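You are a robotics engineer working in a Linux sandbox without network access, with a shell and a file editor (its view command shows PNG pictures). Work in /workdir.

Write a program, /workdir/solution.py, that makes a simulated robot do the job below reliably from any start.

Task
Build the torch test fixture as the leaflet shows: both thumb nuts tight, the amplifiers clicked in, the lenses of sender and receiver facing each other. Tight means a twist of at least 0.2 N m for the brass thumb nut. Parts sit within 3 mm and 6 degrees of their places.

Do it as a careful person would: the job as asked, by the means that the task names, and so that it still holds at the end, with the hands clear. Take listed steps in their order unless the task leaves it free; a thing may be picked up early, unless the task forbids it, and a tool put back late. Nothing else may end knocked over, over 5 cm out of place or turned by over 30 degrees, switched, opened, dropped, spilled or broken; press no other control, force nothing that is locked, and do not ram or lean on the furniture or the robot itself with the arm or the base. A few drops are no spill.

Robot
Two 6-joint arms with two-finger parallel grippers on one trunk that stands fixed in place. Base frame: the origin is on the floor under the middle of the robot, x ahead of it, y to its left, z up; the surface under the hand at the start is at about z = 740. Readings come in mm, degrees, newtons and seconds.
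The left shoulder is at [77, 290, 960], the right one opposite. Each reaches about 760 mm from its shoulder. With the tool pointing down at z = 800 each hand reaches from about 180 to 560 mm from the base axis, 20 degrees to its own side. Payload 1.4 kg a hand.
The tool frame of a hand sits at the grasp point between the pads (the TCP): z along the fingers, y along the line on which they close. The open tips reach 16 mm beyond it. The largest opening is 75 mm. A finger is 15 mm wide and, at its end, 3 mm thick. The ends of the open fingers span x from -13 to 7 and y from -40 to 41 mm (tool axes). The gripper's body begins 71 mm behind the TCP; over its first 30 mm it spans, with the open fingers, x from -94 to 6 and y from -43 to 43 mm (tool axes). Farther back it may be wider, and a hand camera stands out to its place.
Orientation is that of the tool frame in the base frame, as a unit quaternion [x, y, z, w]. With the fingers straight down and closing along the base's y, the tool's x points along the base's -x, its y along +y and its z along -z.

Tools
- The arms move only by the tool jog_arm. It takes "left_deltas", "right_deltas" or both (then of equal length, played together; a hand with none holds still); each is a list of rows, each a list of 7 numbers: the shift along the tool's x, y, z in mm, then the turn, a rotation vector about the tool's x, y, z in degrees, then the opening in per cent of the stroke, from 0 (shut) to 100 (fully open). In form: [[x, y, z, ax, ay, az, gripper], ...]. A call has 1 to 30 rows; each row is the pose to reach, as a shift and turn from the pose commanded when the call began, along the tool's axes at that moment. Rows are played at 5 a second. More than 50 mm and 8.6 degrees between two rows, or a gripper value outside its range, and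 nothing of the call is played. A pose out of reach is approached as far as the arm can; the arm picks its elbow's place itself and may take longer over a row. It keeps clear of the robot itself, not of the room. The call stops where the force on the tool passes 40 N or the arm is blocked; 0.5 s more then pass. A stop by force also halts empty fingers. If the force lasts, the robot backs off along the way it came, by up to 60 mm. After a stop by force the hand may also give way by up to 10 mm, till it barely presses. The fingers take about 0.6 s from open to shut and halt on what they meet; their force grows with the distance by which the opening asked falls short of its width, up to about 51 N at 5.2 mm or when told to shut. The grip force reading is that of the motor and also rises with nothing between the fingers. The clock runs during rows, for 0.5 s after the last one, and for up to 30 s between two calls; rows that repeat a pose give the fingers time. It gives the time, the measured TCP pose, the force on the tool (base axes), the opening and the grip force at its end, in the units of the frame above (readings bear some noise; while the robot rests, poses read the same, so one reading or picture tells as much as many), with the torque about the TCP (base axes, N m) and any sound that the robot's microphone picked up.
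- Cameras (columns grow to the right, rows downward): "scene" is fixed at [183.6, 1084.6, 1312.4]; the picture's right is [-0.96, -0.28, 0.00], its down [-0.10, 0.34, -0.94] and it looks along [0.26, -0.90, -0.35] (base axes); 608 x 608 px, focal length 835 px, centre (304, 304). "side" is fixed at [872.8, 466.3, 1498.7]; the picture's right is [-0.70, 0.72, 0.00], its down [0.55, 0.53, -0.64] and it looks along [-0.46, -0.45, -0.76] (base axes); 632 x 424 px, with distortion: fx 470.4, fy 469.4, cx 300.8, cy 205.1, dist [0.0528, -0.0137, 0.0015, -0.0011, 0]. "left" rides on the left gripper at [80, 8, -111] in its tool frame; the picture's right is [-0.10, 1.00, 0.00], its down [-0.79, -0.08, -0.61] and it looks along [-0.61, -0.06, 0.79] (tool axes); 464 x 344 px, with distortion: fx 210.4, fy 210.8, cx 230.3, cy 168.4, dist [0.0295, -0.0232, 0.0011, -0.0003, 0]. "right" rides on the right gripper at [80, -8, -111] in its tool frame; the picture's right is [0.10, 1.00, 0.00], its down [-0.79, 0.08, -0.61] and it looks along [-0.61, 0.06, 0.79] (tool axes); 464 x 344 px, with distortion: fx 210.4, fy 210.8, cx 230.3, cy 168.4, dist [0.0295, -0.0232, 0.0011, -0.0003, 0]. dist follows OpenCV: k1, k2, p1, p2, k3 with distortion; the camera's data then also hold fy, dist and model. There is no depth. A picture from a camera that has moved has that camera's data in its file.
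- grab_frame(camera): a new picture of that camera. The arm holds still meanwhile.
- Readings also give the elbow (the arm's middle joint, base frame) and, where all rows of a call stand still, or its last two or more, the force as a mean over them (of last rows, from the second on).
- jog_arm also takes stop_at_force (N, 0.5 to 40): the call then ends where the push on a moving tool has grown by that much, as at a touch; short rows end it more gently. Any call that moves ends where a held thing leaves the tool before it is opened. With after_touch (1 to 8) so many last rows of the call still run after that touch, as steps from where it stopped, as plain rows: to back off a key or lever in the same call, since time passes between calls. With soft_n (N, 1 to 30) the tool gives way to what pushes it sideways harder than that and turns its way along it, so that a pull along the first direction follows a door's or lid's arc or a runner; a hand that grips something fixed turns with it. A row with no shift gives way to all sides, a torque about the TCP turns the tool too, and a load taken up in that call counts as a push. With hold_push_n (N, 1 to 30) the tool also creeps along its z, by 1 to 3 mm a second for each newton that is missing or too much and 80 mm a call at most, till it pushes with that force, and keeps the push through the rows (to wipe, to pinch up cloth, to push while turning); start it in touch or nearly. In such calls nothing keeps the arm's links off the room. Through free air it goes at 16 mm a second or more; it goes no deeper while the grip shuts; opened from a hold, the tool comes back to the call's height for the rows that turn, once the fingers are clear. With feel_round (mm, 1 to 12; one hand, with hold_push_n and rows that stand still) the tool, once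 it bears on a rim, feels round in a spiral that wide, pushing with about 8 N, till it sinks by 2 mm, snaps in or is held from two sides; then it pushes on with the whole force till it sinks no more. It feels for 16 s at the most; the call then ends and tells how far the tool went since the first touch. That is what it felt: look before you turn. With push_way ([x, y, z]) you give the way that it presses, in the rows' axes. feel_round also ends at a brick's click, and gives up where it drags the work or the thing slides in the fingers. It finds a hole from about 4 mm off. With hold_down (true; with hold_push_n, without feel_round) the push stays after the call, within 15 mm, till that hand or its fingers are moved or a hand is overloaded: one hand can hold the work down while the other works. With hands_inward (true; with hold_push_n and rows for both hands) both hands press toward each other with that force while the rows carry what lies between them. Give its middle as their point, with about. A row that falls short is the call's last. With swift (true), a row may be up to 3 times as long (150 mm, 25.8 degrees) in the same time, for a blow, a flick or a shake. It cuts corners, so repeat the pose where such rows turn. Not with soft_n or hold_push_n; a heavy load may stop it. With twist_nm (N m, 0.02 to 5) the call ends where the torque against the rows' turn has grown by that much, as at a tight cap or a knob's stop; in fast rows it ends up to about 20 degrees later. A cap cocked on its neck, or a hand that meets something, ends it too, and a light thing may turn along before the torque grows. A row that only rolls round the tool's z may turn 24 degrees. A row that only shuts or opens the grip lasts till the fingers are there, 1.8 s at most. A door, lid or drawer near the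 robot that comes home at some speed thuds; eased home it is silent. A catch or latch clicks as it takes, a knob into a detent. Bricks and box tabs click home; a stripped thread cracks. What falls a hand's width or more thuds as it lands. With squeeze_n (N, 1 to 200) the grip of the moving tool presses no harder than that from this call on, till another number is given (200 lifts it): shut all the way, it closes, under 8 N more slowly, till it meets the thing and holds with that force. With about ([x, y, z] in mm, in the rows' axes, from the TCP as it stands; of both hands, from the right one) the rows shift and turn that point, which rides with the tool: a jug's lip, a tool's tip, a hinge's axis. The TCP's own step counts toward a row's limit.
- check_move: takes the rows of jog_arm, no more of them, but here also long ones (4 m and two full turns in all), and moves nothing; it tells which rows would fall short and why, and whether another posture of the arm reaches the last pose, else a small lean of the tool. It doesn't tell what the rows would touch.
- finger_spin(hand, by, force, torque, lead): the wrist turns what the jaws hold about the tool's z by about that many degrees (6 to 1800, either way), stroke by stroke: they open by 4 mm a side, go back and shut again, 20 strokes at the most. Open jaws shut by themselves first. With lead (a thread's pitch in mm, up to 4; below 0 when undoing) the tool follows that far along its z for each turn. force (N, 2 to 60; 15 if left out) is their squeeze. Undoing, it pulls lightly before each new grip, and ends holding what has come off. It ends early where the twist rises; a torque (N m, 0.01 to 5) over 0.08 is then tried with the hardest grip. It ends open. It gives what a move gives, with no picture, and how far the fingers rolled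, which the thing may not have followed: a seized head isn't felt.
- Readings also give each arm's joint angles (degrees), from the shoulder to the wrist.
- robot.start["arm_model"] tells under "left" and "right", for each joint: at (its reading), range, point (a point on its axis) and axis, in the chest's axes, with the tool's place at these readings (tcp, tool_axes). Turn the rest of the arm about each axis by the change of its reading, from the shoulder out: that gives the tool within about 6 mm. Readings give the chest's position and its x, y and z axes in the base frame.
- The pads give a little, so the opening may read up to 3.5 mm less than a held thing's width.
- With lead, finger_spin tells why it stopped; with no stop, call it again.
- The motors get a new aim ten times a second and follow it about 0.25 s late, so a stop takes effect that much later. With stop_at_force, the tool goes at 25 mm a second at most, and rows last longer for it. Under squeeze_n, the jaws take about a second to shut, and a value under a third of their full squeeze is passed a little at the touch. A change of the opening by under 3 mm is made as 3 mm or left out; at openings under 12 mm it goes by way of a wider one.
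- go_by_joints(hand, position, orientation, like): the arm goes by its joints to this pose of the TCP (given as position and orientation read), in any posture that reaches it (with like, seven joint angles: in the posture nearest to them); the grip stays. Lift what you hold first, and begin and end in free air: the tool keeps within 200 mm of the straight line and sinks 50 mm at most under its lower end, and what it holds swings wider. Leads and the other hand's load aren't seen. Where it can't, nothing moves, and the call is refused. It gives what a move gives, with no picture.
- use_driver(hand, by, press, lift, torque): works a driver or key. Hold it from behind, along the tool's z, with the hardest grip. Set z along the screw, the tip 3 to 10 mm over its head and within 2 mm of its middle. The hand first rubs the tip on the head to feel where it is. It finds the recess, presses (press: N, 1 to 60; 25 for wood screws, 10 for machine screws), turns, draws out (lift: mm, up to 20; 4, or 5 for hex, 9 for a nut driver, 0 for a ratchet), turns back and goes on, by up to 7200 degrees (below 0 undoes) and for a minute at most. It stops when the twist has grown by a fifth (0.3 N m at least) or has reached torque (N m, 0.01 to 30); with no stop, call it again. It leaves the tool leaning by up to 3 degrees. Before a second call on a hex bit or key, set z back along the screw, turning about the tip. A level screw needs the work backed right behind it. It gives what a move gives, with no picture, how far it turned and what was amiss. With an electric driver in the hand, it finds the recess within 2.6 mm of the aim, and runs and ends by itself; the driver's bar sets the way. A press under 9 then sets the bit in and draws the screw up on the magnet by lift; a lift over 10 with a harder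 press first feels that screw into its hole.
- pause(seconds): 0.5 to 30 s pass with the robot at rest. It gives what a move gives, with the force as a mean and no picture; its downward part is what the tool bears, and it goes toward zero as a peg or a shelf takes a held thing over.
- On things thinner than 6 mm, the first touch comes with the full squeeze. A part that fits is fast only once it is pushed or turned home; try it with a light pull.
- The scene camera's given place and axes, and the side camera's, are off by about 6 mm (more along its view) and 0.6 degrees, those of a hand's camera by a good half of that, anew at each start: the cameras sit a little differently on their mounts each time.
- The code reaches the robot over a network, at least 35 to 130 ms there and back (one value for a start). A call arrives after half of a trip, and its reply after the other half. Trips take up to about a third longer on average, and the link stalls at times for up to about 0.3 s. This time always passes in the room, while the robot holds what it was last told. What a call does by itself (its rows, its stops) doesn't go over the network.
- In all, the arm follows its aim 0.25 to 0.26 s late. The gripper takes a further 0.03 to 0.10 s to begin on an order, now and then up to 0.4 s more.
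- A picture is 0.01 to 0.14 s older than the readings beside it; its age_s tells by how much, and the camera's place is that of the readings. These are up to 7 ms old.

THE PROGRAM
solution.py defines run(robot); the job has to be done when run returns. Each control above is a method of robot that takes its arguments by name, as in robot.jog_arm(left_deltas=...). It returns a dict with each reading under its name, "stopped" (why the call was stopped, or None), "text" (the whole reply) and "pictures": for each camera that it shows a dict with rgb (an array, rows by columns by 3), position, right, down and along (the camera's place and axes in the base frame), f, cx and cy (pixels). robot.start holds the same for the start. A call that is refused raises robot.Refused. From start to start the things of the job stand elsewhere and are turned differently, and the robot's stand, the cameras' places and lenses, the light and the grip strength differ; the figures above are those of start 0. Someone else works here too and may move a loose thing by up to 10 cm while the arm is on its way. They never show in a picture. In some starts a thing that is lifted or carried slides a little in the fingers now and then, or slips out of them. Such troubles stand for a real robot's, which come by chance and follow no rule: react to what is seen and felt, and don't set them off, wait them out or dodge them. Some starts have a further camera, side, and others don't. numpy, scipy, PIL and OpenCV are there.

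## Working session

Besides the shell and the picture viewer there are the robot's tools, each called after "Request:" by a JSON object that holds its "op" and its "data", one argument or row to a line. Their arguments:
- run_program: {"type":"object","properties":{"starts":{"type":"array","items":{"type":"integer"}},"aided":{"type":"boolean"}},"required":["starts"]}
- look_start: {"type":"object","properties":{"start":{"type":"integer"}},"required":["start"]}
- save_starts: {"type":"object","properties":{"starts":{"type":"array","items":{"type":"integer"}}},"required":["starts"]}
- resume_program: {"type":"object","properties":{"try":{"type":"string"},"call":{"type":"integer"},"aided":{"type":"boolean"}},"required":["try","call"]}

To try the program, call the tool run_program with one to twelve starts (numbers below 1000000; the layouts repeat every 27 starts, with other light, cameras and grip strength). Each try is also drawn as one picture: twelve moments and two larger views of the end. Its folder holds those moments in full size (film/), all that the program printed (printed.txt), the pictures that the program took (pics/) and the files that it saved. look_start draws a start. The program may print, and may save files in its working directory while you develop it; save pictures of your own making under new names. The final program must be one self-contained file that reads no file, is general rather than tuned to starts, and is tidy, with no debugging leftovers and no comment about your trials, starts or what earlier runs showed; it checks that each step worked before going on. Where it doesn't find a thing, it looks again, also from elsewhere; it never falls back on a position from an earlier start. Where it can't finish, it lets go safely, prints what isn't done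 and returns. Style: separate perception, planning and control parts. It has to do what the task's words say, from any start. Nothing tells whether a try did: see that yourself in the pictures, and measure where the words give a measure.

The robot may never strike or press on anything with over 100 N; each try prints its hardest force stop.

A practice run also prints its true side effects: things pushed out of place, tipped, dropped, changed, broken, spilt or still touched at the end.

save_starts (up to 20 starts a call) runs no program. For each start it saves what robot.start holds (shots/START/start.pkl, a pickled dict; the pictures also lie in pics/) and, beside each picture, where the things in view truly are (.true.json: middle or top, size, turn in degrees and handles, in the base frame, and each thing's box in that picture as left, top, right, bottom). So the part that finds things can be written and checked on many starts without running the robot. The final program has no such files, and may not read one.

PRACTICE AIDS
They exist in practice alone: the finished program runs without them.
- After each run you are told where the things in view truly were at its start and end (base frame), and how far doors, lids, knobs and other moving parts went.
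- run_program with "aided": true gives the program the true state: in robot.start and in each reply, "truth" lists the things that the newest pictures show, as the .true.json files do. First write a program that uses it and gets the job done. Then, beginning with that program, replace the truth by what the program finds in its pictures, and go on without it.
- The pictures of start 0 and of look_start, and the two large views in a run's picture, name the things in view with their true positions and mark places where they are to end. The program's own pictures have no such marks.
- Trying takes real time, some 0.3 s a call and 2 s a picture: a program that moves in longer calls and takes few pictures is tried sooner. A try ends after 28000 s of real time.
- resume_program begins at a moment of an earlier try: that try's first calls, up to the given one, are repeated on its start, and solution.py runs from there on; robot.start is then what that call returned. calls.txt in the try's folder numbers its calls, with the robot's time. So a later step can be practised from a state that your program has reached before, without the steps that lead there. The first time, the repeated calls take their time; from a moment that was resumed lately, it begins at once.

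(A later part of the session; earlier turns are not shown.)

```bash
cd /workdir && cat src/d_vision.py src/e_eyes.py
```

```text
# ----------------------------------------------------------------------------
# Perception: pictures and the edges of known solids in them
# ----------------------------------------------------------------------------
class View:
    """A picture with its lens and the camera's pose (x right, y down, z along)."""

    def __init__(self, picture, balance=np.ones(3)):
        self.raw = np.asarray(picture["rgb"])[..., :3]
        self.height, self.width = self.raw.shape[:2]
        self.focal = np.array([picture["f"], picture.get("fy", picture["f"])], float)
        self.middle = np.array([picture["cx"], picture["cy"]], float)
        self.lens = np.array(picture.get("dist", np.zeros(5)), float)
        self.given = pose(picture["position"], Rotation.from_matrix(
            np.stack([picture["right"], picture["down"], picture["along"]], 1)).as_matrix())
        self.pose, self.doubt, self.camera, self.located = self.given, doubt_of(0.01, 0.01), None, False
        self.free = np.ones((self.height, self.width), np.uint8)
        self.set_balance(balance)

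    def set_balance(self, balance):
        self.balance = balance
        balanced = self.raw.astype(np.float32) * balance.astype(np.float32)
        self.image = cv2.GaussianBlur(balanced, (0, 0), 0.5)
        self.light = cv2.GaussianBlur((balanced / 128) ** 2.2, (0, 0), 0.5)

    @property
    def eye(self):
        return self.pose[:3, 3]

    def depth(self, points):
        return (points - self.eye) @ self.pose[:3, 2]

    def project(self, points):
        local = (np.asarray(points, float) - self.eye) @ self.pose[:3, :3]
        depth = np.maximum(local[..., 2], 1e-3)
        x, y = np.clip(local[..., 0] / depth, -9, 9), np.clip(local[..., 1] / depth, -9, 9)
        k1, k2, p1, p2, k3 = self.lens
        r2 = np.minimum(x * x + y * y, 2.2)
        radial = 1 + r2 * (k1 + r2 * (k2 + r2 * k3))
        bent = np.stack([x * radial + 2 * p1 * x * y + p2 * (r2 + 2 * x * x),
                         y * radial + 2 * p2 * x * y + p1 * (r2 + 2 * y * y)], -1)
        return bent * self.focal + self.middle

    def rays(self, pixels):
        matrix = np.array([[self.focal[0], 0, self.middle[0]], [0, self.focal[1], self.middle[1]], [0, 0, 1]])
        flat = cv2.undistortPoints(np.asarray(pixels, float).reshape(-1, 1, 2), matrix, self.lens)[:, 0]
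        return unit(np.c_[flat, np.ones(len(flat))]) @ self.pose[:3, :3].T

    def on_level(self, pixels, height):
        rays = self.rays(pixels)
        return self.eye + rays * ((height - self.eye[2]) / np.minimum(rays[:, 2], -1e-3))[:, None]

    def shows(self, pixels, border=2):
        """Whether pixels lie in the picture and clear of the camera's own gripper."""
        u, v = np.round(pixels[..., 0]).astype(int), np.round(pixels[..., 1]).astype(int)
        inside = (u >= border) & (v >= border) & (u < self.width - border) & (v < self.height - border)
        return inside & (self.free[np.clip(v, 0, self.height - 1), np.clip(u, 0, self.width - 1)] > 0)

    def sample(self, pixels, image=None):
        image = self.image if image is None else image
        flat = pixels.reshape(-1, 2).astype(np.float32)
        padded = np.zeros((len(flat) // 1024 + 1, 1024, 2), np.float32)
        padded.reshape(-1, 2)[:len(flat)] = flat
        values = cv2.remap(image, padded, None, cv2.INTER_LINEAR, borderMode=cv2.BORDER_REPLICATE)
        return values.reshape((-1,) + image.shape[2:])[:len(flat)].reshape(pixels.shape[:-1] + image.shape[2:])


@dataclass
class Edges:
    """Points on a shape's outline, with the colour step that each should show in the picture."""
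    points: np.ndarray
    across: np.ndarray
    contrast: np.ndarray
    found: np.ndarray = None
    weight: np.ndarray = None

    def __len__(self):
        return len(self.points)

    def moved(self, t):
        return replace(self, points=apply(t, self.points), across=self.across @ t[:3, :3].T)


def visible_edges(view, shape, others=None, spacing=3.0):
    """The edges of shape that the view shows, given the other solids round it."""
    scene = shape if others is None else shape + others
    points, tangents, owner = shape.outline(view.eye, spacing / view.focal[0])
    keep = view.shows(view.project(points)) & (view.depth(points) > 30)
    points, tangents, owner = points[keep], tangents[keep], owner[keep]
    rays, distance = unit(points - view.eye), np.linalg.norm(points - view.eye, axis=1)
    side = unit(np.cross(rays, tangents))
    step = side * 0.35 / view.focal[0]
    depth, index = scene.cast(view.eye, unit(np.r_[rays - step, rays + step]))
    depth, index = depth.reshape(2, -1), index.reshape(2, -1)
    slack = 1.0 + distance * 0.01
    own = (index == owner) & (np.abs(depth - distance) < 4 * slack)
    flip = own[1] & ~own[0]
    side[flip] *= -1
    beyond_index, beyond_depth = np.where(flip, index[0], index[1]), np.where(flip, depth[0], depth[1])
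    inner = shape.material[owner]
    outer = np.where(beyond_index >= 0, scene.material[beyond_index], MATERIAL["room"])
    keep = (own[0] != own[1]) & (beyond_depth > distance - slack) & (CONTRAST[inner, outer].any(1))
    return Edges(points[keep], side[keep], CONTRAST[inner[keep], outer[keep]])


def edge_normals(view, edges):
    """The edges' pixels, their outward normals there, and the pixel shift along these per mm in space."""
    pixels = view.project(edges.points)
    local = view.project(edges.points[:, None] + np.eye(3) * 0.1) - pixels[:, None]
    tangent = np.einsum("nij,ni->nj", local, np.cross(edges.across, unit(edges.points - view.eye)))
    normal = unit(tangent[:, ::-1] * [1, -1])
    normal *= np.sign(np.einsum("nij,ni,nj->n", local, edges.across, normal))[:, None]
    return pixels, normal, np.einsum("nij,nj->ni", local, normal) * 10


def edge_profiles(view, edges, pixels, normal, reach):
    """How strongly the expected colour step shows at each half pixel along the normals; 1 is a clear edge."""
    offsets = np.arange(-reach - 1, reach + 1.01, 0.5)
    line = pixels[:, None] + normal[:, None] * offsets[:, None]
    sideways = (normal[:, ::-1] * [1, -1])[:, None]
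    colours = sum(view.sample(line + s * sideways, view.light) for s in (-1, 0, 1)) / 3
    step = colours[:, :-3] - colours[:, 3:]
    slope = np.where(edges.contrast[:, 3:] > 0, np.linalg.norm(step, axis=2) * edges.contrast[:, 3:],
                     np.einsum("nkc,nc->nk", step, edges.contrast[:, :3]))
    level = colours.mean((1, 2))[:, None] + 0.1
    clear = view.shows(line, 0)
    return (offsets[:-3] + offsets[3:]) / 2, slope / level / 0.26 * (clear[:, :-3] & clear[:, 3:])


def peaks_of(slope):
    inner = slope[:, 1:-1]
    return inner * ((inner >= slope[:, :-2]) & (inner > slope[:, 2:]) & (np.minimum(slope[:, :-2], slope[:, 2:]) > 0))


def match_edges(view, edges, reach):
    """Look for each edge within reach pixels of where it should be."""
    pixels, normal, _ = edge_normals(view, edges)
    offsets, slope = edge_profiles(view, edges, pixels, normal, reach)
    strength = peaks_of(slope)
    best = np.argmax(np.sqrt(strength) * np.exp(-0.5 * (offsets[1:-1] / reach) ** 2), 1)
    rows = np.arange(len(edges))
    before, top, after = (slope[rows, best + k] for k in range(3))
    fine = 0.25 * (after - before) / np.maximum(2 * top - before - after, 1e-6)
    edges.found = pixels + normal * (offsets[best + 1] + np.clip(fine, -0.25, 0.25))[:, None]
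    edges.weight = np.clip((strength[rows, best] - 0.15) / 0.85, 0, 1)
    return edges


def edge_jacobian(edges, gradient, centre):
    return np.c_[gradient, np.radians(np.cross(edges.points - centre, gradient))]


def edge_equations(view, edges, centre, scale):
    """Normal equations for the twist (mm, degrees about centre) that takes the edges to where they were found."""
    pixels, normal, gradient = edge_normals(view, edges)
    error = np.sum((edges.found - pixels) * normal, 1)
    weight = edges.weight / (1 + (error / scale) ** 2) ** 2
    jacobian = edge_jacobian(edges, gradient, centre)
    return jacobian.T * weight @ jacobian / scale ** 2, jacobian.T * weight @ error / scale ** 2, weight


@dataclass
class Fit:
    """A pose found in pictures, what the edges tell about it, and how many of those expected were seen."""
    pose: np.ndarray
    information: np.ndarray
    seen: float
    expected: int

    @property
    def share(self):
        return self.seen / (self.expected + 5)


def align(views, shape, guess, doubt, others=None, reaches=(6, 4, 2.5, 1.5), start=None, spacing=3.0):
    """Move a shape from its guessed pose until its edges lie on those in the views.

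    Each view may be off by its own doubt, so each gets a slack of its own."""
    current, trust = guess if start is None else start, np.linalg.inv(doubt)
    slack = np.zeros((len(views), 6))
    levers = [carry_over(guess[:3, 3] - view.eye) for view in views]
    give = [lever @ view.doubt @ lever.T for lever, view in zip(levers, views)]
    for reach in reaches:
        places = [nudged(current, s) for s in slack]
        matched = [match_edges(view, visible_edges(view, shape.at(place), others, spacing), reach).moved(inverse(place))
                   for view, place in zip(views, places)]
        for _ in range(2):
            terms, seen = [], 0.0
            for view, edges, s, g in zip(views, matched, slack, give):
                place = nudged(current, s)
                matrix, vector, weight = edge_equations(view, edges.moved(place), place[:3, 3], 0.45 + 0.33 * reach)
                softened = np.linalg.inv(np.eye(6) + matrix @ g)
                terms.append((softened @ matrix, softened @ (vector + matrix @ s)))
                seen += weight.sum()
            information = sum(matrix for matrix, _ in terms)
            step = np.linalg.solve(information + trust,
                                   sum(vector for _, vector in terms) - trust @ twist_between(guess, current))
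            slack = np.array([g @ (vector - matrix @ step) for g, (matrix, vector) in zip(give, terms)])
            current = nudged(current, step)
    return Fit(current, information, seen, sum(map(len, matched)))


def search(view, shape, guess, doubt, others, reach, keep=3):
    """A few promising poses to start from, for a shape that may lie up to reach pixels off."""
    edges = visible_edges(view, shape.at(guess), others, 7.0)
    if len(edges) < 10:
        return [guess]
    pixels, normal, gradient = edge_normals(view, edges)
    offsets, slope = edge_profiles(view, edges, pixels, normal, reach)
    strength = np.clip(peaks_of(slope), 0, 1).astype(np.float32)
    jacobian, root = edge_jacobian(edges, gradient, guess[:3, 3]), np.linalg.cholesky(doubt)
    random, rows = np.random.default_rng(0), np.arange(len(edges))
    best = np.zeros((1, 6))
    for scatter, blur, count in ((1.2, 3.0, 3000), (0.3, 1.8, 1200), (0.12, 1.0, 1200)):
        smooth = cv2.GaussianBlur(strength, (0, 1), 2 * blur) * 5 * blur
        draws = best[np.arange(count) % len(best)] + scatter * random.normal(size=(count, 6))
        columns = np.round((draws @ root.T @ jacobian.T - offsets[1]) * 2).astype(int)
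        inside = (columns >= 0) & (columns < smooth.shape[1])
        score = np.sum(np.minimum(smooth, 1)[rows, columns * inside] * inside, 1) - 0.5 * np.sum(draws ** 2, 1)
        best = draws[np.argsort(-score)[:24]]
    return [nudged(guess, root @ draw) for draw in best[::len(best) // keep]]


def locate_camera(view, landmarks, others, doubt):
    """Where the camera stands, from the landmarks in its picture; the fit's pose is the camera's."""
    origin = pose(view.eye)
    shape, exact = landmarks.at(inverse(origin)), copy.copy(view)
    exact.doubt = doubt_of(0.001, 0.001)
    blur = view.focal[0] * (np.sqrt(np.trace(doubt[:3, :3])) / 250 + np.radians(np.sqrt(np.trace(doubt[3:, 3:]))))
    starts = search(exact, shape, origin, doubt, others, min(int(2.2 * blur), 45)) if blur > 3.5 else [origin]
    fit = max((align([exact], shape, origin, doubt, others, (5, 3, 1.5), start, 4.0) for start in starts),
              key=lambda f: f.seen)
    return replace(fit, pose=origin @ inverse(fit.pose) @ view.pose)


def silhouette(view, centres, radii, margin):
    """The pixels that the hull of some balls covers, grown by a margin in mm."""
    angle = np.radians(np.arange(0, 360, 45))
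    ring = np.c_[np.cos(angle), np.sin(angle)] @ view.pose[:3, :2].T
    points = (centres[:, None] + ring * (radii + margin)[:, None, None]).reshape(-1, 3)
    pixels = view.project(points[view.depth(points) > 25])
    mask = np.zeros((view.height, view.width), np.uint8)
    if len(pixels) > 2:
        cv2.fillConvexPoly(mask, cv2.convexHull(np.round(pixels * 16).astype(np.int32)), 255, cv2.LINE_AA, 4)
    return mask


def mat_balance(view, scene):
    """The gains that make the mat a neutral grey in this camera, or None if too little of it shows."""
    pixels = np.mgrid[4:view.width:8, 4:view.height:8].reshape(2, -1).T.astype(float)
    index = scene.cast(view.eye, view.rays(pixels))[1]
    on_mat = pixels[(index >= 0) & (scene.material[index] == MATERIAL["mat"]) & view.shows(pixels)]
    return 110 / np.median(view.sample(on_mat, view.raw), 0) if len(on_mat) > 60 else None


TIP_BLUR = np.array([0.3, 0.0, 2.4])  # the thin, rounded tips look this much shorter than they are


def find_mount(hand, views, mount, opening):
    """Where a hand's camera truly sits in the tool's frame, from the fingertips that all its pictures show."""
    view = copy.copy(views[0])
    view.pose = mount
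    backdrop = np.percentile([v.raw.mean(2) for v in views], 70, axis=0).astype(np.float32)
    balls, slopes, shifts = gripper_balls(hand, opening), [], []
    for finger in (0, 1):
        tip = (PIECES == finger) & (balls[:, 2] > -25)
        apex = balls[tip][3]
        u, v = np.round(view.project(apex)).astype(int)
        template = 255 - silhouette(view, balls[tip], RADII[tip], 0.3)[v - 8:v + 20, u - 12:u + 12].astype(np.float32)
        match = cv2.matchTemplate(backdrop[v - 24:v + 36, u - 28:u + 28], template, cv2.TM_CCOEFF_NORMED)
        _, quality, _, best = cv2.minMaxLoc(cv2.resize(match, None, fx=8, fy=8, interpolation=cv2.INTER_CUBIC))
        if quality < 0.6:
            return None
        shifts.append((np.array(best) + 0.5) / 8 - 16.5)
        slopes.append((view.project(apex - np.eye(3)) - view.project(apex)).T)
    return shifted(mount, np.linalg.lstsq(np.concatenate(slopes), np.concatenate(shifts), rcond=None)[0] - TIP_BLUR)
# ----------------------------------------------------------------------------
# Perception: the bench, the cameras and the parts on it
# ----------------------------------------------------------------------------
@dataclass(eq=False)
class Part:
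    """One loose part, where it was last seen, and the place it was built into, if any."""
    kind: Kind
    pose: np.ndarray
    doubt: np.ndarray
    seat: object = None

    @property
    def shape(self):
        return self.kind.shape.at(self.pose)

    @property
    def position(self):
        return self.pose[:3, 3]


class Bench:
    """All that is known to stand on the table."""

    def __init__(self):
        self.parts, self.obstacles = [], []

    def shape(self, *without):
        return union([TABLE, LANDMARKS, FITTINGS] + self.obstacles + [p.shape for p in self.parts if p not in without])


class Eyes:
    """Takes pictures, and finds from the fixture in them where each camera stands."""

    def __init__(self, robot, bench):
        self.robot, self.bench = robot, bench
        self.arms, self.balances, self.fixed = {}, {}, {}

    def find_fixture(self):
        """The fixture's pose in the base frame, from the scene camera; None if it is not seen."""
        view = View(self.robot.grab_frame(camera="scene")["pictures"]["scene"])
        doubt, best = doubt_of((22, 22, 8), (0.5, 0.5, 0.7)), None
        for x, y in itertools.product(range(360, 670, 50), range(-140, 170, 50)):
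            view.pose = shifted(view.given, (-x, -y, 0))
            fit = locate_camera(view, LANDMARKS, TABLE, doubt)
            best = fit if best is None or fit.share > best.share else best
        if best.share < 0.25:
            return None
        origin = apply(view.given @ inverse(best.pose), EZ * BASE_TOP)
        return pose((origin[0], origin[1], 0))

    def hide_arms(self, view):
        for arm in self.arms.values():
            centres = apply(arm.tool, gripper_balls(arm.hand, arm.opening))
            for piece in range(3 if view.camera == arm.hand else 4):
                view.free[silhouette(view, centres[PIECES == piece], RADII[PIECES == piece], 1.2) > 100] = 0
            if view.camera != arm.hand:
                joints = apply(arm.calibration.stand, chain(arm.q)[0])
                for k in range(4):
                    view.free[silhouette(view, joints[k:k + 2], np.array([48.0, 48.0]), 0) > 100] = 0

    def look(self, camera):
        """A new picture from a camera, located in the fixture's frame."""
        view = View(self.robot.grab_frame(camera=camera)["pictures"][camera], self.balances.get(camera, np.ones(3)))
        arm, view.camera = self.arms.get(camera), camera
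        if arm:
            view.pose, doubt = arm.calibration.camera(arm.q, arm.heading), arm.calibration.doubt(arm.q, arm.heading)
        else:
            view.pose, doubt = self.fixed[camera]
        self.hide_arms(view)
        others = union([TABLE, FITTINGS] + [part.shape for part in self.bench.parts])
        fit = locate_camera(view, LANDMARKS, others, doubt)
        view.located = fit.share > 0.3 and fit.seen > 25
        if view.located:
            view.pose, doubt = fit.pose, np.linalg.inv(np.linalg.inv(doubt) + fit.information)
            if arm:
                arm.calibration.learn(arm.q, arm.heading, fit)
            else:
                self.fixed[camera] = view.pose, doubt + doubt_of(0.3, 0.02)
            if camera not in self.balances:
                self.balance(view)
        view.doubt = doubt
        return view

    def balance(self, view):
        gains = mat_balance(view, self.bench.shape())
        if gains is not None:
            self.balances[view.camera] = gains
            view.set_balance(gains)
```

```bash
cd /workdir && cat src/f_plan.py src/g_control.py src/h_job.py
```

```text
# ----------------------------------------------------------------------------
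# Planning: grasps, regrasps and ways through the air
# ----------------------------------------------------------------------------
FINGER_ROOM, HOVER, MOVE_COST = 12.0, 30.0, 1.5
LOWEST_BALLS = [0, 3, 40, 43, 80, 84, 85, 89, 98]


def ball_gaps(hand, tools, openings, scene):
    """The room between the scene and each ball of the gripper, at each pose."""
    return scene.distance(apply(tools, gripper_balls(hand, openings)), 64.0) - RADII


def posture_costs(arm, tools):
    """How awkward each tool pose is for an arm: inf where it is out of reach."""
    q = arm.calibration.rough_joints(tools)
    room = np.minimum(joint_room(q), joint_room(arm.calibration.rough_joints(shifted(tools, HOVER * EZ))) + 2)
    tilt = np.degrees(np.arccos(np.clip(-tools[..., 2, 2], -1, 1)))
    cost = 0.5 * (tilt / 45) ** 2 + 0.6 * np.clip(1 - room / 16, 0, 1) ** 2 + 0.1 * (q[..., 5] / 100) ** 2
    return np.where(room > 2.5, cost, np.inf)


@dataclass(eq=False)
class Spot:
    """A pose of a part, with the cost of holding it there by each hand, symmetry and grasp."""
    pose: np.ndarray
    tools: np.ndarray
    costs: np.ndarray
    checked: bool = False

    def tool(self, hand, grasp):
        return self.tools[np.argmin(self.costs[hand, :, grasp]), grasp]


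class GraspPlanner:
    """Finds the cheapest chain of grasps that takes a part to a goal, by way of rests on the mat if need be."""

    def __init__(self, arms, kind, scene, grasps, widths, penalties):
        self.arms, self.kind, self.scene = arms, kind, scene
        self.grasps, self.openings, self.penalties = grasps, np.minimum(widths + FINGER_ROOM, 74), penalties
        self.floor = scene[np.isin(scene.material, (MATERIAL["table"], MATERIAL["mat"]))]
        self.things = scene[~np.isin(scene.material, (MATERIAL["table"], MATERIAL["mat"]))]

    def spot(self, place, floor=TABLE_TOP):
        """Rates all grasps at a pose by reach and by their height over a level floor."""
        tools = place @ self.kind.symmetries[:, None] @ self.grasps
        costs = np.full((len(self.arms),) + tools.shape[:2], np.inf)
        symmetry, grasp = np.nonzero(tools[..., 2, 2] < -0.42)
        balls = apply(tools[symmetry, grasp], gripper_balls("left", self.openings)[:, LOWEST_BALLS][grasp])
        clear = np.all(balls[..., 2] - RADII[LOWEST_BALLS] - floor > np.where(FINGERS[LOWEST_BALLS], 0, 3), 1)
        symmetry, grasp = symmetry[clear], grasp[clear]
        for cost, arm in zip(costs, self.arms):
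            cost[symmetry, grasp] = posture_costs(arm, tools[symmetry, grasp]) + self.penalties[grasp] / 2
        return Spot(place, tools, costs)

    def check(self, spot):
        """Adds what the things round a spot cost to its grasps."""
        for cost, arm in zip(spot.costs, self.arms):
            symmetry, grasp = np.nonzero(np.isfinite(cost))
            tools, openings = spot.tools[symmetry, grasp], self.openings[grasp]
            floor = ball_gaps(arm.hand, tools, openings, self.floor) - np.where(FINGERS, 0, 4)
            things = ball_gaps(arm.hand, tools, openings, self.things) - np.where(FINGERS, 0.5, 4)
            floor, things = floor.min(1, initial=50), things.min(1, initial=50)
            cost[symmetry, grasp] += np.where(np.minimum(floor, things) > 0, 0.3 * np.exp(-np.abs(floor) / 1.5)
                                              + 1.2 * np.exp(-np.abs(things) / 3), np.inf)
        spot.checked = True

    def rests(self):
        """Spots on clear stretches of the mat, for each way up and each heading of the part."""
        points = np.mgrid[-170:51:20, -260:261:20, MAT_TOP + 12:MAT_TOP + 13].reshape(3, -1).T
        room, spots = self.things.distance(points, 90.0), []
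        merit = np.where(room > np.linalg.norm(self.kind.skin[:, :2], axis=1).max() + 14, room, -np.inf)
        between = np.mean([arm.calibration.stand[:3, 3] for arm in self.arms], 0) + 340 * EX
        merit = merit - 0.15 * np.linalg.norm((points - between)[:, :2], axis=1)
        for _ in range(4):
            point = points[np.argmax(merit)]
            if not np.isfinite(merit.max()):
                break
            merit[np.linalg.norm(points - point, axis=1) < 85] = -np.inf
            for rest in self.kind.rests:
                upright = abs(rest[2, 2]) > 0.9
                height = MAT_TOP - self.kind.shape.at(pose(rotation=rest)).lowest()
                for yaw in [0] if upright and self.kind.is_round else range(0, 360, 20):
                    spot = self.spot(pose((*point[:2], height), about(2, yaw) @ rest), MAT_TOP)
                    spot.costs += 0.4 * (self.kind.is_round and not upright)
                    spots.append(spot)
        return spots

    def chain(self, first_costs, start, spots):
        """The cheapest way on to spots[0], as (cost, [(hand, grasp, spot)]), given the cost of each first grasp."""
        while True:
            costs = np.array([spot.costs.min(1).ravel() for spot in spots])
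            to_go, following = costs[0] + MOVE_COST, np.zeros(costs.shape[1], int)
            for _ in range(3):
                via = costs + (costs + to_go).min(1)[:, None] + MOVE_COST
                following, to_go = np.where(via.min(0) < to_go, via.argmin(0), following), np.minimum(to_go, via.min(0))
            here = first_costs if start is None else start.costs.min(1).ravel()
            total, moves = np.min(here + to_go), []
            if not np.isfinite(total):
                return total, []
            while not moves or moves[-1][2] is not spots[0]:
                held = np.argmin(here + to_go)
                moves.append((*divmod(held, len(self.grasps)), spots[following[held]]))
                here = costs[following[held]]
            unchecked = {spot for spot in [start] + [move[2] for move in moves] if spot and not spot.checked}
            if not unchecked:
                return total, moves
            for spot in unchecked:
                self.check(spot)

    def route(self, goal, start=None, first_costs=None):
        spots = [self.spot(goal)]
        cost, moves = self.chain(first_costs, start, spots)
        if cost > 2 * MOVE_COST + 1:
            cost, moves = self.chain(first_costs, start, spots + self.rests())
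        return cost, moves


def plan_pick(arms, bench, part, goal):
    """The cost of getting a part to its goal, with the arm, grasp, tool pose and grip width to begin with."""
    kind = part.kind
    planner = GraspPlanner(arms, kind, bench.shape(part), kind.grasps, kind.widths, kind.penalties)
    start = planner.spot(part.pose)
    cost, moves = planner.route(goal, start)
    if not moves:
        return cost, None
    hand, grasp, _ = moves[0]
    return cost, (arms[hand], start.tool(hand, grasp), kind.widths[grasp], moves)


def eased(start, end, step):
    """Postures from start to end, one a row, that speed up and slow down smoothly; step is the top speed in mm."""
    tools = tool_at(np.linspace(start, end, 5))
    twists = twist_between(tools[:-1], tools[1:])
    length = max(np.linalg.norm(twists[:, :3], axis=1).sum(), 5.5 * np.linalg.norm(twists[:, 3:], axis=1).sum())
    count = int(length / step) + 2
    speed = np.minimum(np.minimum(np.arange(count) + 0.5, count - np.arange(count) - 0.7), 1.5)
    return start + np.outer(np.cumsum(speed) / speed.sum(), end - start)


def way_room(arm, postures, scene):
    """The least room between the scene and the gripper, with what it holds, at each posture."""
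    tools = arm.calibration.tool(postures, 0)
    room = ball_gaps(arm.hand, tools, np.full(len(tools), arm.opening), scene).min(1)
    if arm.held:
        room = np.minimum(room, scene.distance(apply(tools @ arm.in_hand, arm.held.kind.skin)).min(1))
    return room


def plan_way(arm, goal, scene):
    """Corner postures for a way to a goal posture that keeps clear of the scene, or the clearest one there is."""
    ends, best = np.array([arm.q, goal]), (-np.inf, None)
    end_room = np.minimum(way_room(arm, ends, scene), 16) - 1
    for rise, pull in ((0, 0), (20, 0), (45, 0), (75, 0), (110, 0), (110, 60), (160, 40), (200, 110)):
        tools = tool_at(ends)
        tops = np.maximum(tools[:, 2, 3], tools[:, 2, 3].min() + rise) if rise else tools[:, 2, 3]
        tools = shifted(tools, np.outer(tops - tools[:, 2, 3], EZ) - pull * unit(tools[:, :3, 3] * (1, 1, 0)))
        corners = np.array([ends[0], *np.clip(joints_for(tools), JOINT_LOW + 2, JOINT_HIGH - 2), goal])
        postures = np.concatenate([eased(a, b, 9.0) for a, b in zip(corners, corners[1:])])
        points = tool_at(postures)[:, None, :3, 3] - tool_at(ends)[:, :3, 3]
        wanted = np.minimum(18, (end_room + 0.35 * np.linalg.norm(points[..., :2], axis=2)).min(1))
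        spare = np.min(way_room(arm, postures, scene) - wanted)
        if spare > best[0]:
            best = spare, corners[1:]
        if spare > 0:
            break
    return best[1]


def plan_view(arm, point, distance, scene, earlier=(), avoid=None):
    """The cost and posture of a clear look at a point, unlike the earlier directions of view; None if there is none."""
    bearing = point - arm.calibration.stand[:3, 3]
    yaw, tilt, stretch = np.mgrid[-105:106:15, -40:51:10, 1:1.5:0.2].reshape(3, -1)
    rotations = about(2, np.degrees(np.arctan2(bearing[1], bearing[0])) + yaw) @ about(1, -tilt) @ DOWN
    mount = arm.calibration.camera_in_tool
    sights = rotations @ mount[:3, :3] @ unit((0, -0.38, 1))
    tools = pose(point - sights * distance * stretch[:, None] - rotations @ mount[:3, 3], rotations)
    postures, eyes = arm.calibration.rough_joints(tools), apply(tools, mount[None, :3, 3])[:, 0]
    lines = point + (eyes - point)[:, None] * np.linspace(0.25, 1, 12)[:, None]
    good = np.flatnonzero((joint_room(postures) > 6) & (scene.distance(lines).min(1) > 8))
    good = good[way_room(arm, postures[good], avoid or scene) > 15] if len(good) else good
    if not len(good):
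        return np.inf, None
    costs = 3 * (stretch - 1) + ((angle_between(sights, -EZ) - 35) / 35) ** 2 + np.abs(postures - arm.q).max(1) / 300
    for sight in earlier:
        costs += 1.5 * np.exp(-(angle_between(sights, sight) / 30) ** 2)
    best = good[np.argmin(costs[good])]
    return costs[best], postures[best]
# ----------------------------------------------------------------------------
# Control: moving a soft arm with sticky joints
# ----------------------------------------------------------------------------
ALL_JOINTS, LIGHT_JOINTS, WRIST_JOINTS = np.ones(6, bool), np.array([0, 1, 0, 1, 1, 1], bool), np.arange(6) > 2
SHOULDER = np.arange(6) == 1
ROW_TIME, JOINT_LAG = 0.2, np.array([0.04, 0.04, 0.04, 0.25, 0.25, 0.25])
SHAKE = np.array([1.9, 1.9, -1.7, -1.7, 1.45, 1.45, -1.25, -1.25, 1.1, 1.1, 0])


class Stopped(Exception):
    """A move was cut short by the robot."""


class Arm:
    """One arm: its readings, its motors' aim, and what its gripper holds."""

    def __init__(self, robot, hand, fixture):
        self.robot, self.hand = robot, hand
        self.q, self.heading = read_joints(hand, robot.start), np.zeros(6)
        self.aim, self.grip, self.held, self.in_hand = None, 75.0, None, None
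        mount = inverse(shifted(tool_at(self.q), foot(hand))) @ View(robot.start["pictures"][hand]).given
        self.calibration = Calibration(inverse(fixture) @ pose(foot(hand)), mount)
        self.read(robot.start)

    @property
    def tool(self):
        return self.calibration.tool(self.q, self.heading)

    def read(self, reply):
        q = read_joints(self.hand, reply)
        self.heading = np.where(np.abs(q - self.q) > 0.25, np.sign(q - self.q), self.heading)
        self.q, self.opening, self.reply = q, reply[self.hand + "_opening"], reply
        if self.held:
            self.held.pose = self.tool @ self.in_hand

    def take_aim(self):
        """Sets the motors' aim to a known posture, where the arm stands."""
        tool = shifted(tool_at(self.q), foot(self.hand))
        self.aim = self.q.copy()
        self.read(self.robot.go_by_joints(
            hand=self.hand, position=tool[:3, 3].tolist(), like=self.reply[self.hand + "_joint angles"],
            orientation=Rotation.from_matrix(tool[:3, :3]).as_quat().tolist()))

    def play(self, aims, grip=None, **options):
        """Plays one aim a row, with more rows where a step would be too long."""
        if self.aim is None:
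            self.take_aim()
        aims = np.clip(np.r_[[self.aim], aims], JOINT_LOW - 0.5, JOINT_HIGH + 0.5)
        tools = tool_at(aims)
        steps = twist_between(tools[:-1], tools[1:])
        cuts = 1 + np.maximum(np.linalg.norm(steps[:, :3], axis=1) // 47, np.linalg.norm(steps[:, 3:], axis=1) // 8.2)
        grips = np.repeat(np.broadcast_to(self.grip if grip is None else grip, len(steps)), cuts.astype(int))
        aims = np.concatenate([np.linspace(a, b, int(n) + 1)[1:] for a, b, n in zip(aims, aims[1:], cuts)])
        for chunk in np.array_split(np.arange(len(aims)), (len(aims) + 29) // 30):
            moves = inverse(tool_at(self.aim)) @ tool_at(aims[chunk])
            rows = np.c_[moves[:, :3, 3], turn_vector(moves[:, :3, :3]), np.clip(grips[chunk] / 0.75, 0, 100)]
            reply = self.robot.jog_arm(**{self.hand + "_deltas": rows.tolist()}, **options)
            self.aim, self.grip = aims[chunk[-1]], grips[chunk[-1]]
            self.read(reply)
            if reply["stopped"]:
                self.aim = None
                raise Stopped(reply["stopped"])

    def leading(self, way):
        """The aims that make the joints follow a way from where they stand, in spite of their friction."""
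        steps = np.diff(np.r_[[self.q], way], axis=0)
        return way + np.clip(steps / 0.01, -1, 1) * drag(way) + steps * JOINT_LAG / ROW_TIME

    def glide(self, corners, speed=32.0, grip=None):
        """Moves through corner postures; speed is in mm a row."""
        corners = np.r_[[self.q], corners]
        way = np.concatenate([eased(a, b, speed) for a, b in zip(corners, corners[1:]) if np.abs(b - a).max() > 0.01]
                             or [corners[-1:]])
        aims = self.leading(way)
        self.play(np.r_[aims, aims[-1:], way[-1:]], grip)

    def posture_for(self, target, point=np.zeros(3), free=ALL_JOINTS, weights=(1, 1, 1, 1, 1, 1), start=None):
        """The posture that brings the tool, above all a point of it, to a target by some of the joints."""
        q, weights = (self.q if start is None else start).copy(), np.array(weights, float)
        for _ in range(4):
            heading = np.where(np.abs(q - self.q) > 0.25, np.sign(q - self.q), self.heading)
            now = self.calibration.tool(q, heading) @ pose(point)
            slopes = self.calibration.jacobian(q, now[:3, 3])[:, free] * weights[:, None]
            q[free] += np.linalg.lstsq(slopes, twist_between(now, target @ pose(point)) * weights, rcond=None)[0]
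        return q

    def error(self, target, point=np.zeros(3)):
        return twist_between(self.tool @ pose(point), target @ pose(point))

    def trim(self, target, point=np.zeros(3), tolerance=0.6, tries=3):
        """Brings a point of the tool over its target by shaking the wrist's joints into place."""
        for _ in range(tries):
            if np.linalg.norm(self.error(target, point)[:2]) < tolerance:
                break
            q = self.posture_for(target, point, WRIST_JOINTS, (1, 1, 0.02, 0.05, 0.05, 0.3))
            self.play(q + np.outer(SHAKE, drag(q) * WRIST_JOINTS * np.where(q > self.q, 1, -1)))

    def set_grip(self, opening, **options):
        self.play([self.q, self.q], opening, **options)

    def bearing(self, q, force, point):
        """What to add to the aim at a posture for a point of the tool to press down with a force."""
        slopes = self.calibration.jacobian(q, apply(self.calibration.tool(q, 0), point))
        return -force * np.degrees(slopes[2]) / 1000 / STIFFNESS

    def line(self, shift, point, step, free=LIGHT_JOINTS):
        """Postures that carry a point of the tool along a straight line."""
        start, way = self.tool, [self.q]
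        for share in np.linspace(0, 1, int(np.linalg.norm(shift) / step) + 2)[1:]:
            way.append(self.posture_for(shifted(start, share * shift), point, free, (1, 1, 1, .15, .15, .3), way[-1]))
        return np.array(way[1:])

    def work_down(self, way, force, point, sway):
        """Follows a way while pressing down and circling the wrist, which eases a part into its fit."""
        rows = np.arange(len(way))
        circle = np.c_[np.zeros((len(way), 3)), np.cos(rows * np.pi / 2), np.sin(rows * np.pi / 2),
                       0.7 * np.cos(rows * np.pi / 3)] * np.reshape(sway, (-1, 1))
        base = way + np.outer(np.minimum((rows + 1) / 2, 1) * force, self.bearing(way[-1], 1, point)) + drag(way) * SHOULDER
        self.play(np.r_[base + circle, base[-1:]])

    def relax(self):
        self.play([self.q])
# ----------------------------------------------------------------------------
# The job
# ----------------------------------------------------------------------------
SURVEY = ((-30, 50), (-150, 110), (-130, 270), (40, 250), (70, 90), (-90, 180))


class Workplace:
    def __init__(self, robot):
        self.bench = Bench()
        self.eyes = Eyes(robot, self.bench)
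        self.fixture = self.eyes.find_fixture()
        self.bench.obstacles.append(box(65, 0, 200, 880, 700, 855, "room").at(inverse(self.fixture)))
        self.arms = [Arm(robot, hand, self.fixture) for hand in HANDS]
        self.eyes.arms = {arm.hand: arm for arm in self.arms}
        for camera in set(robot.start["pictures"]) - set(HANDS):
            self.eyes.fixed[camera] = (inverse(self.fixture) @ View(robot.start["pictures"][camera]).given,
                                       doubt_of(12, 0.7))

    def other(self, arm):
        return self.arms[arm is self.arms[0]]

    def travel(self, arm, posture, scene=None):
        arm.glide(plan_way(arm, posture, self.bench.shape(arm.held) if scene is None else scene))

    def park(self, arm, scene=None):
        posture = np.array([HANDS[arm.hand] * 42, -5, 100, 78, 0, 0], float)
        if np.abs(arm.q - posture).max() > 5:
            self.travel(arm, posture, scene)

    def survey(self):
        unknown = self.bench.shape() + box(0, 0, 700, 1100, 740, 845, "room") + box(270, 0, 300, 600, 740, 1000, "room")
        views = []
        for arm in self.arms:
            self.park(self.other(arm), unknown)
            own = []
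            for x, y in SURVEY:
                point = np.array([x, y * HANDS[arm.hand], MAT_TOP + 15])
                sights = [unit(point - view.eye) for view in own]
                posture = plan_view(arm, point, 250, self.bench.shape(), sights, avoid=unknown)[1]
                if posture is not None:
                    self.travel(arm, posture, unknown)
                    own.append(self.eyes.look(arm.hand))
            mount = find_mount(arm.hand, own, arm.calibration.first_mount, arm.opening)
            if mount is not None:
                arm.calibration.camera_in_tool = mount
            views += own
        return views
```

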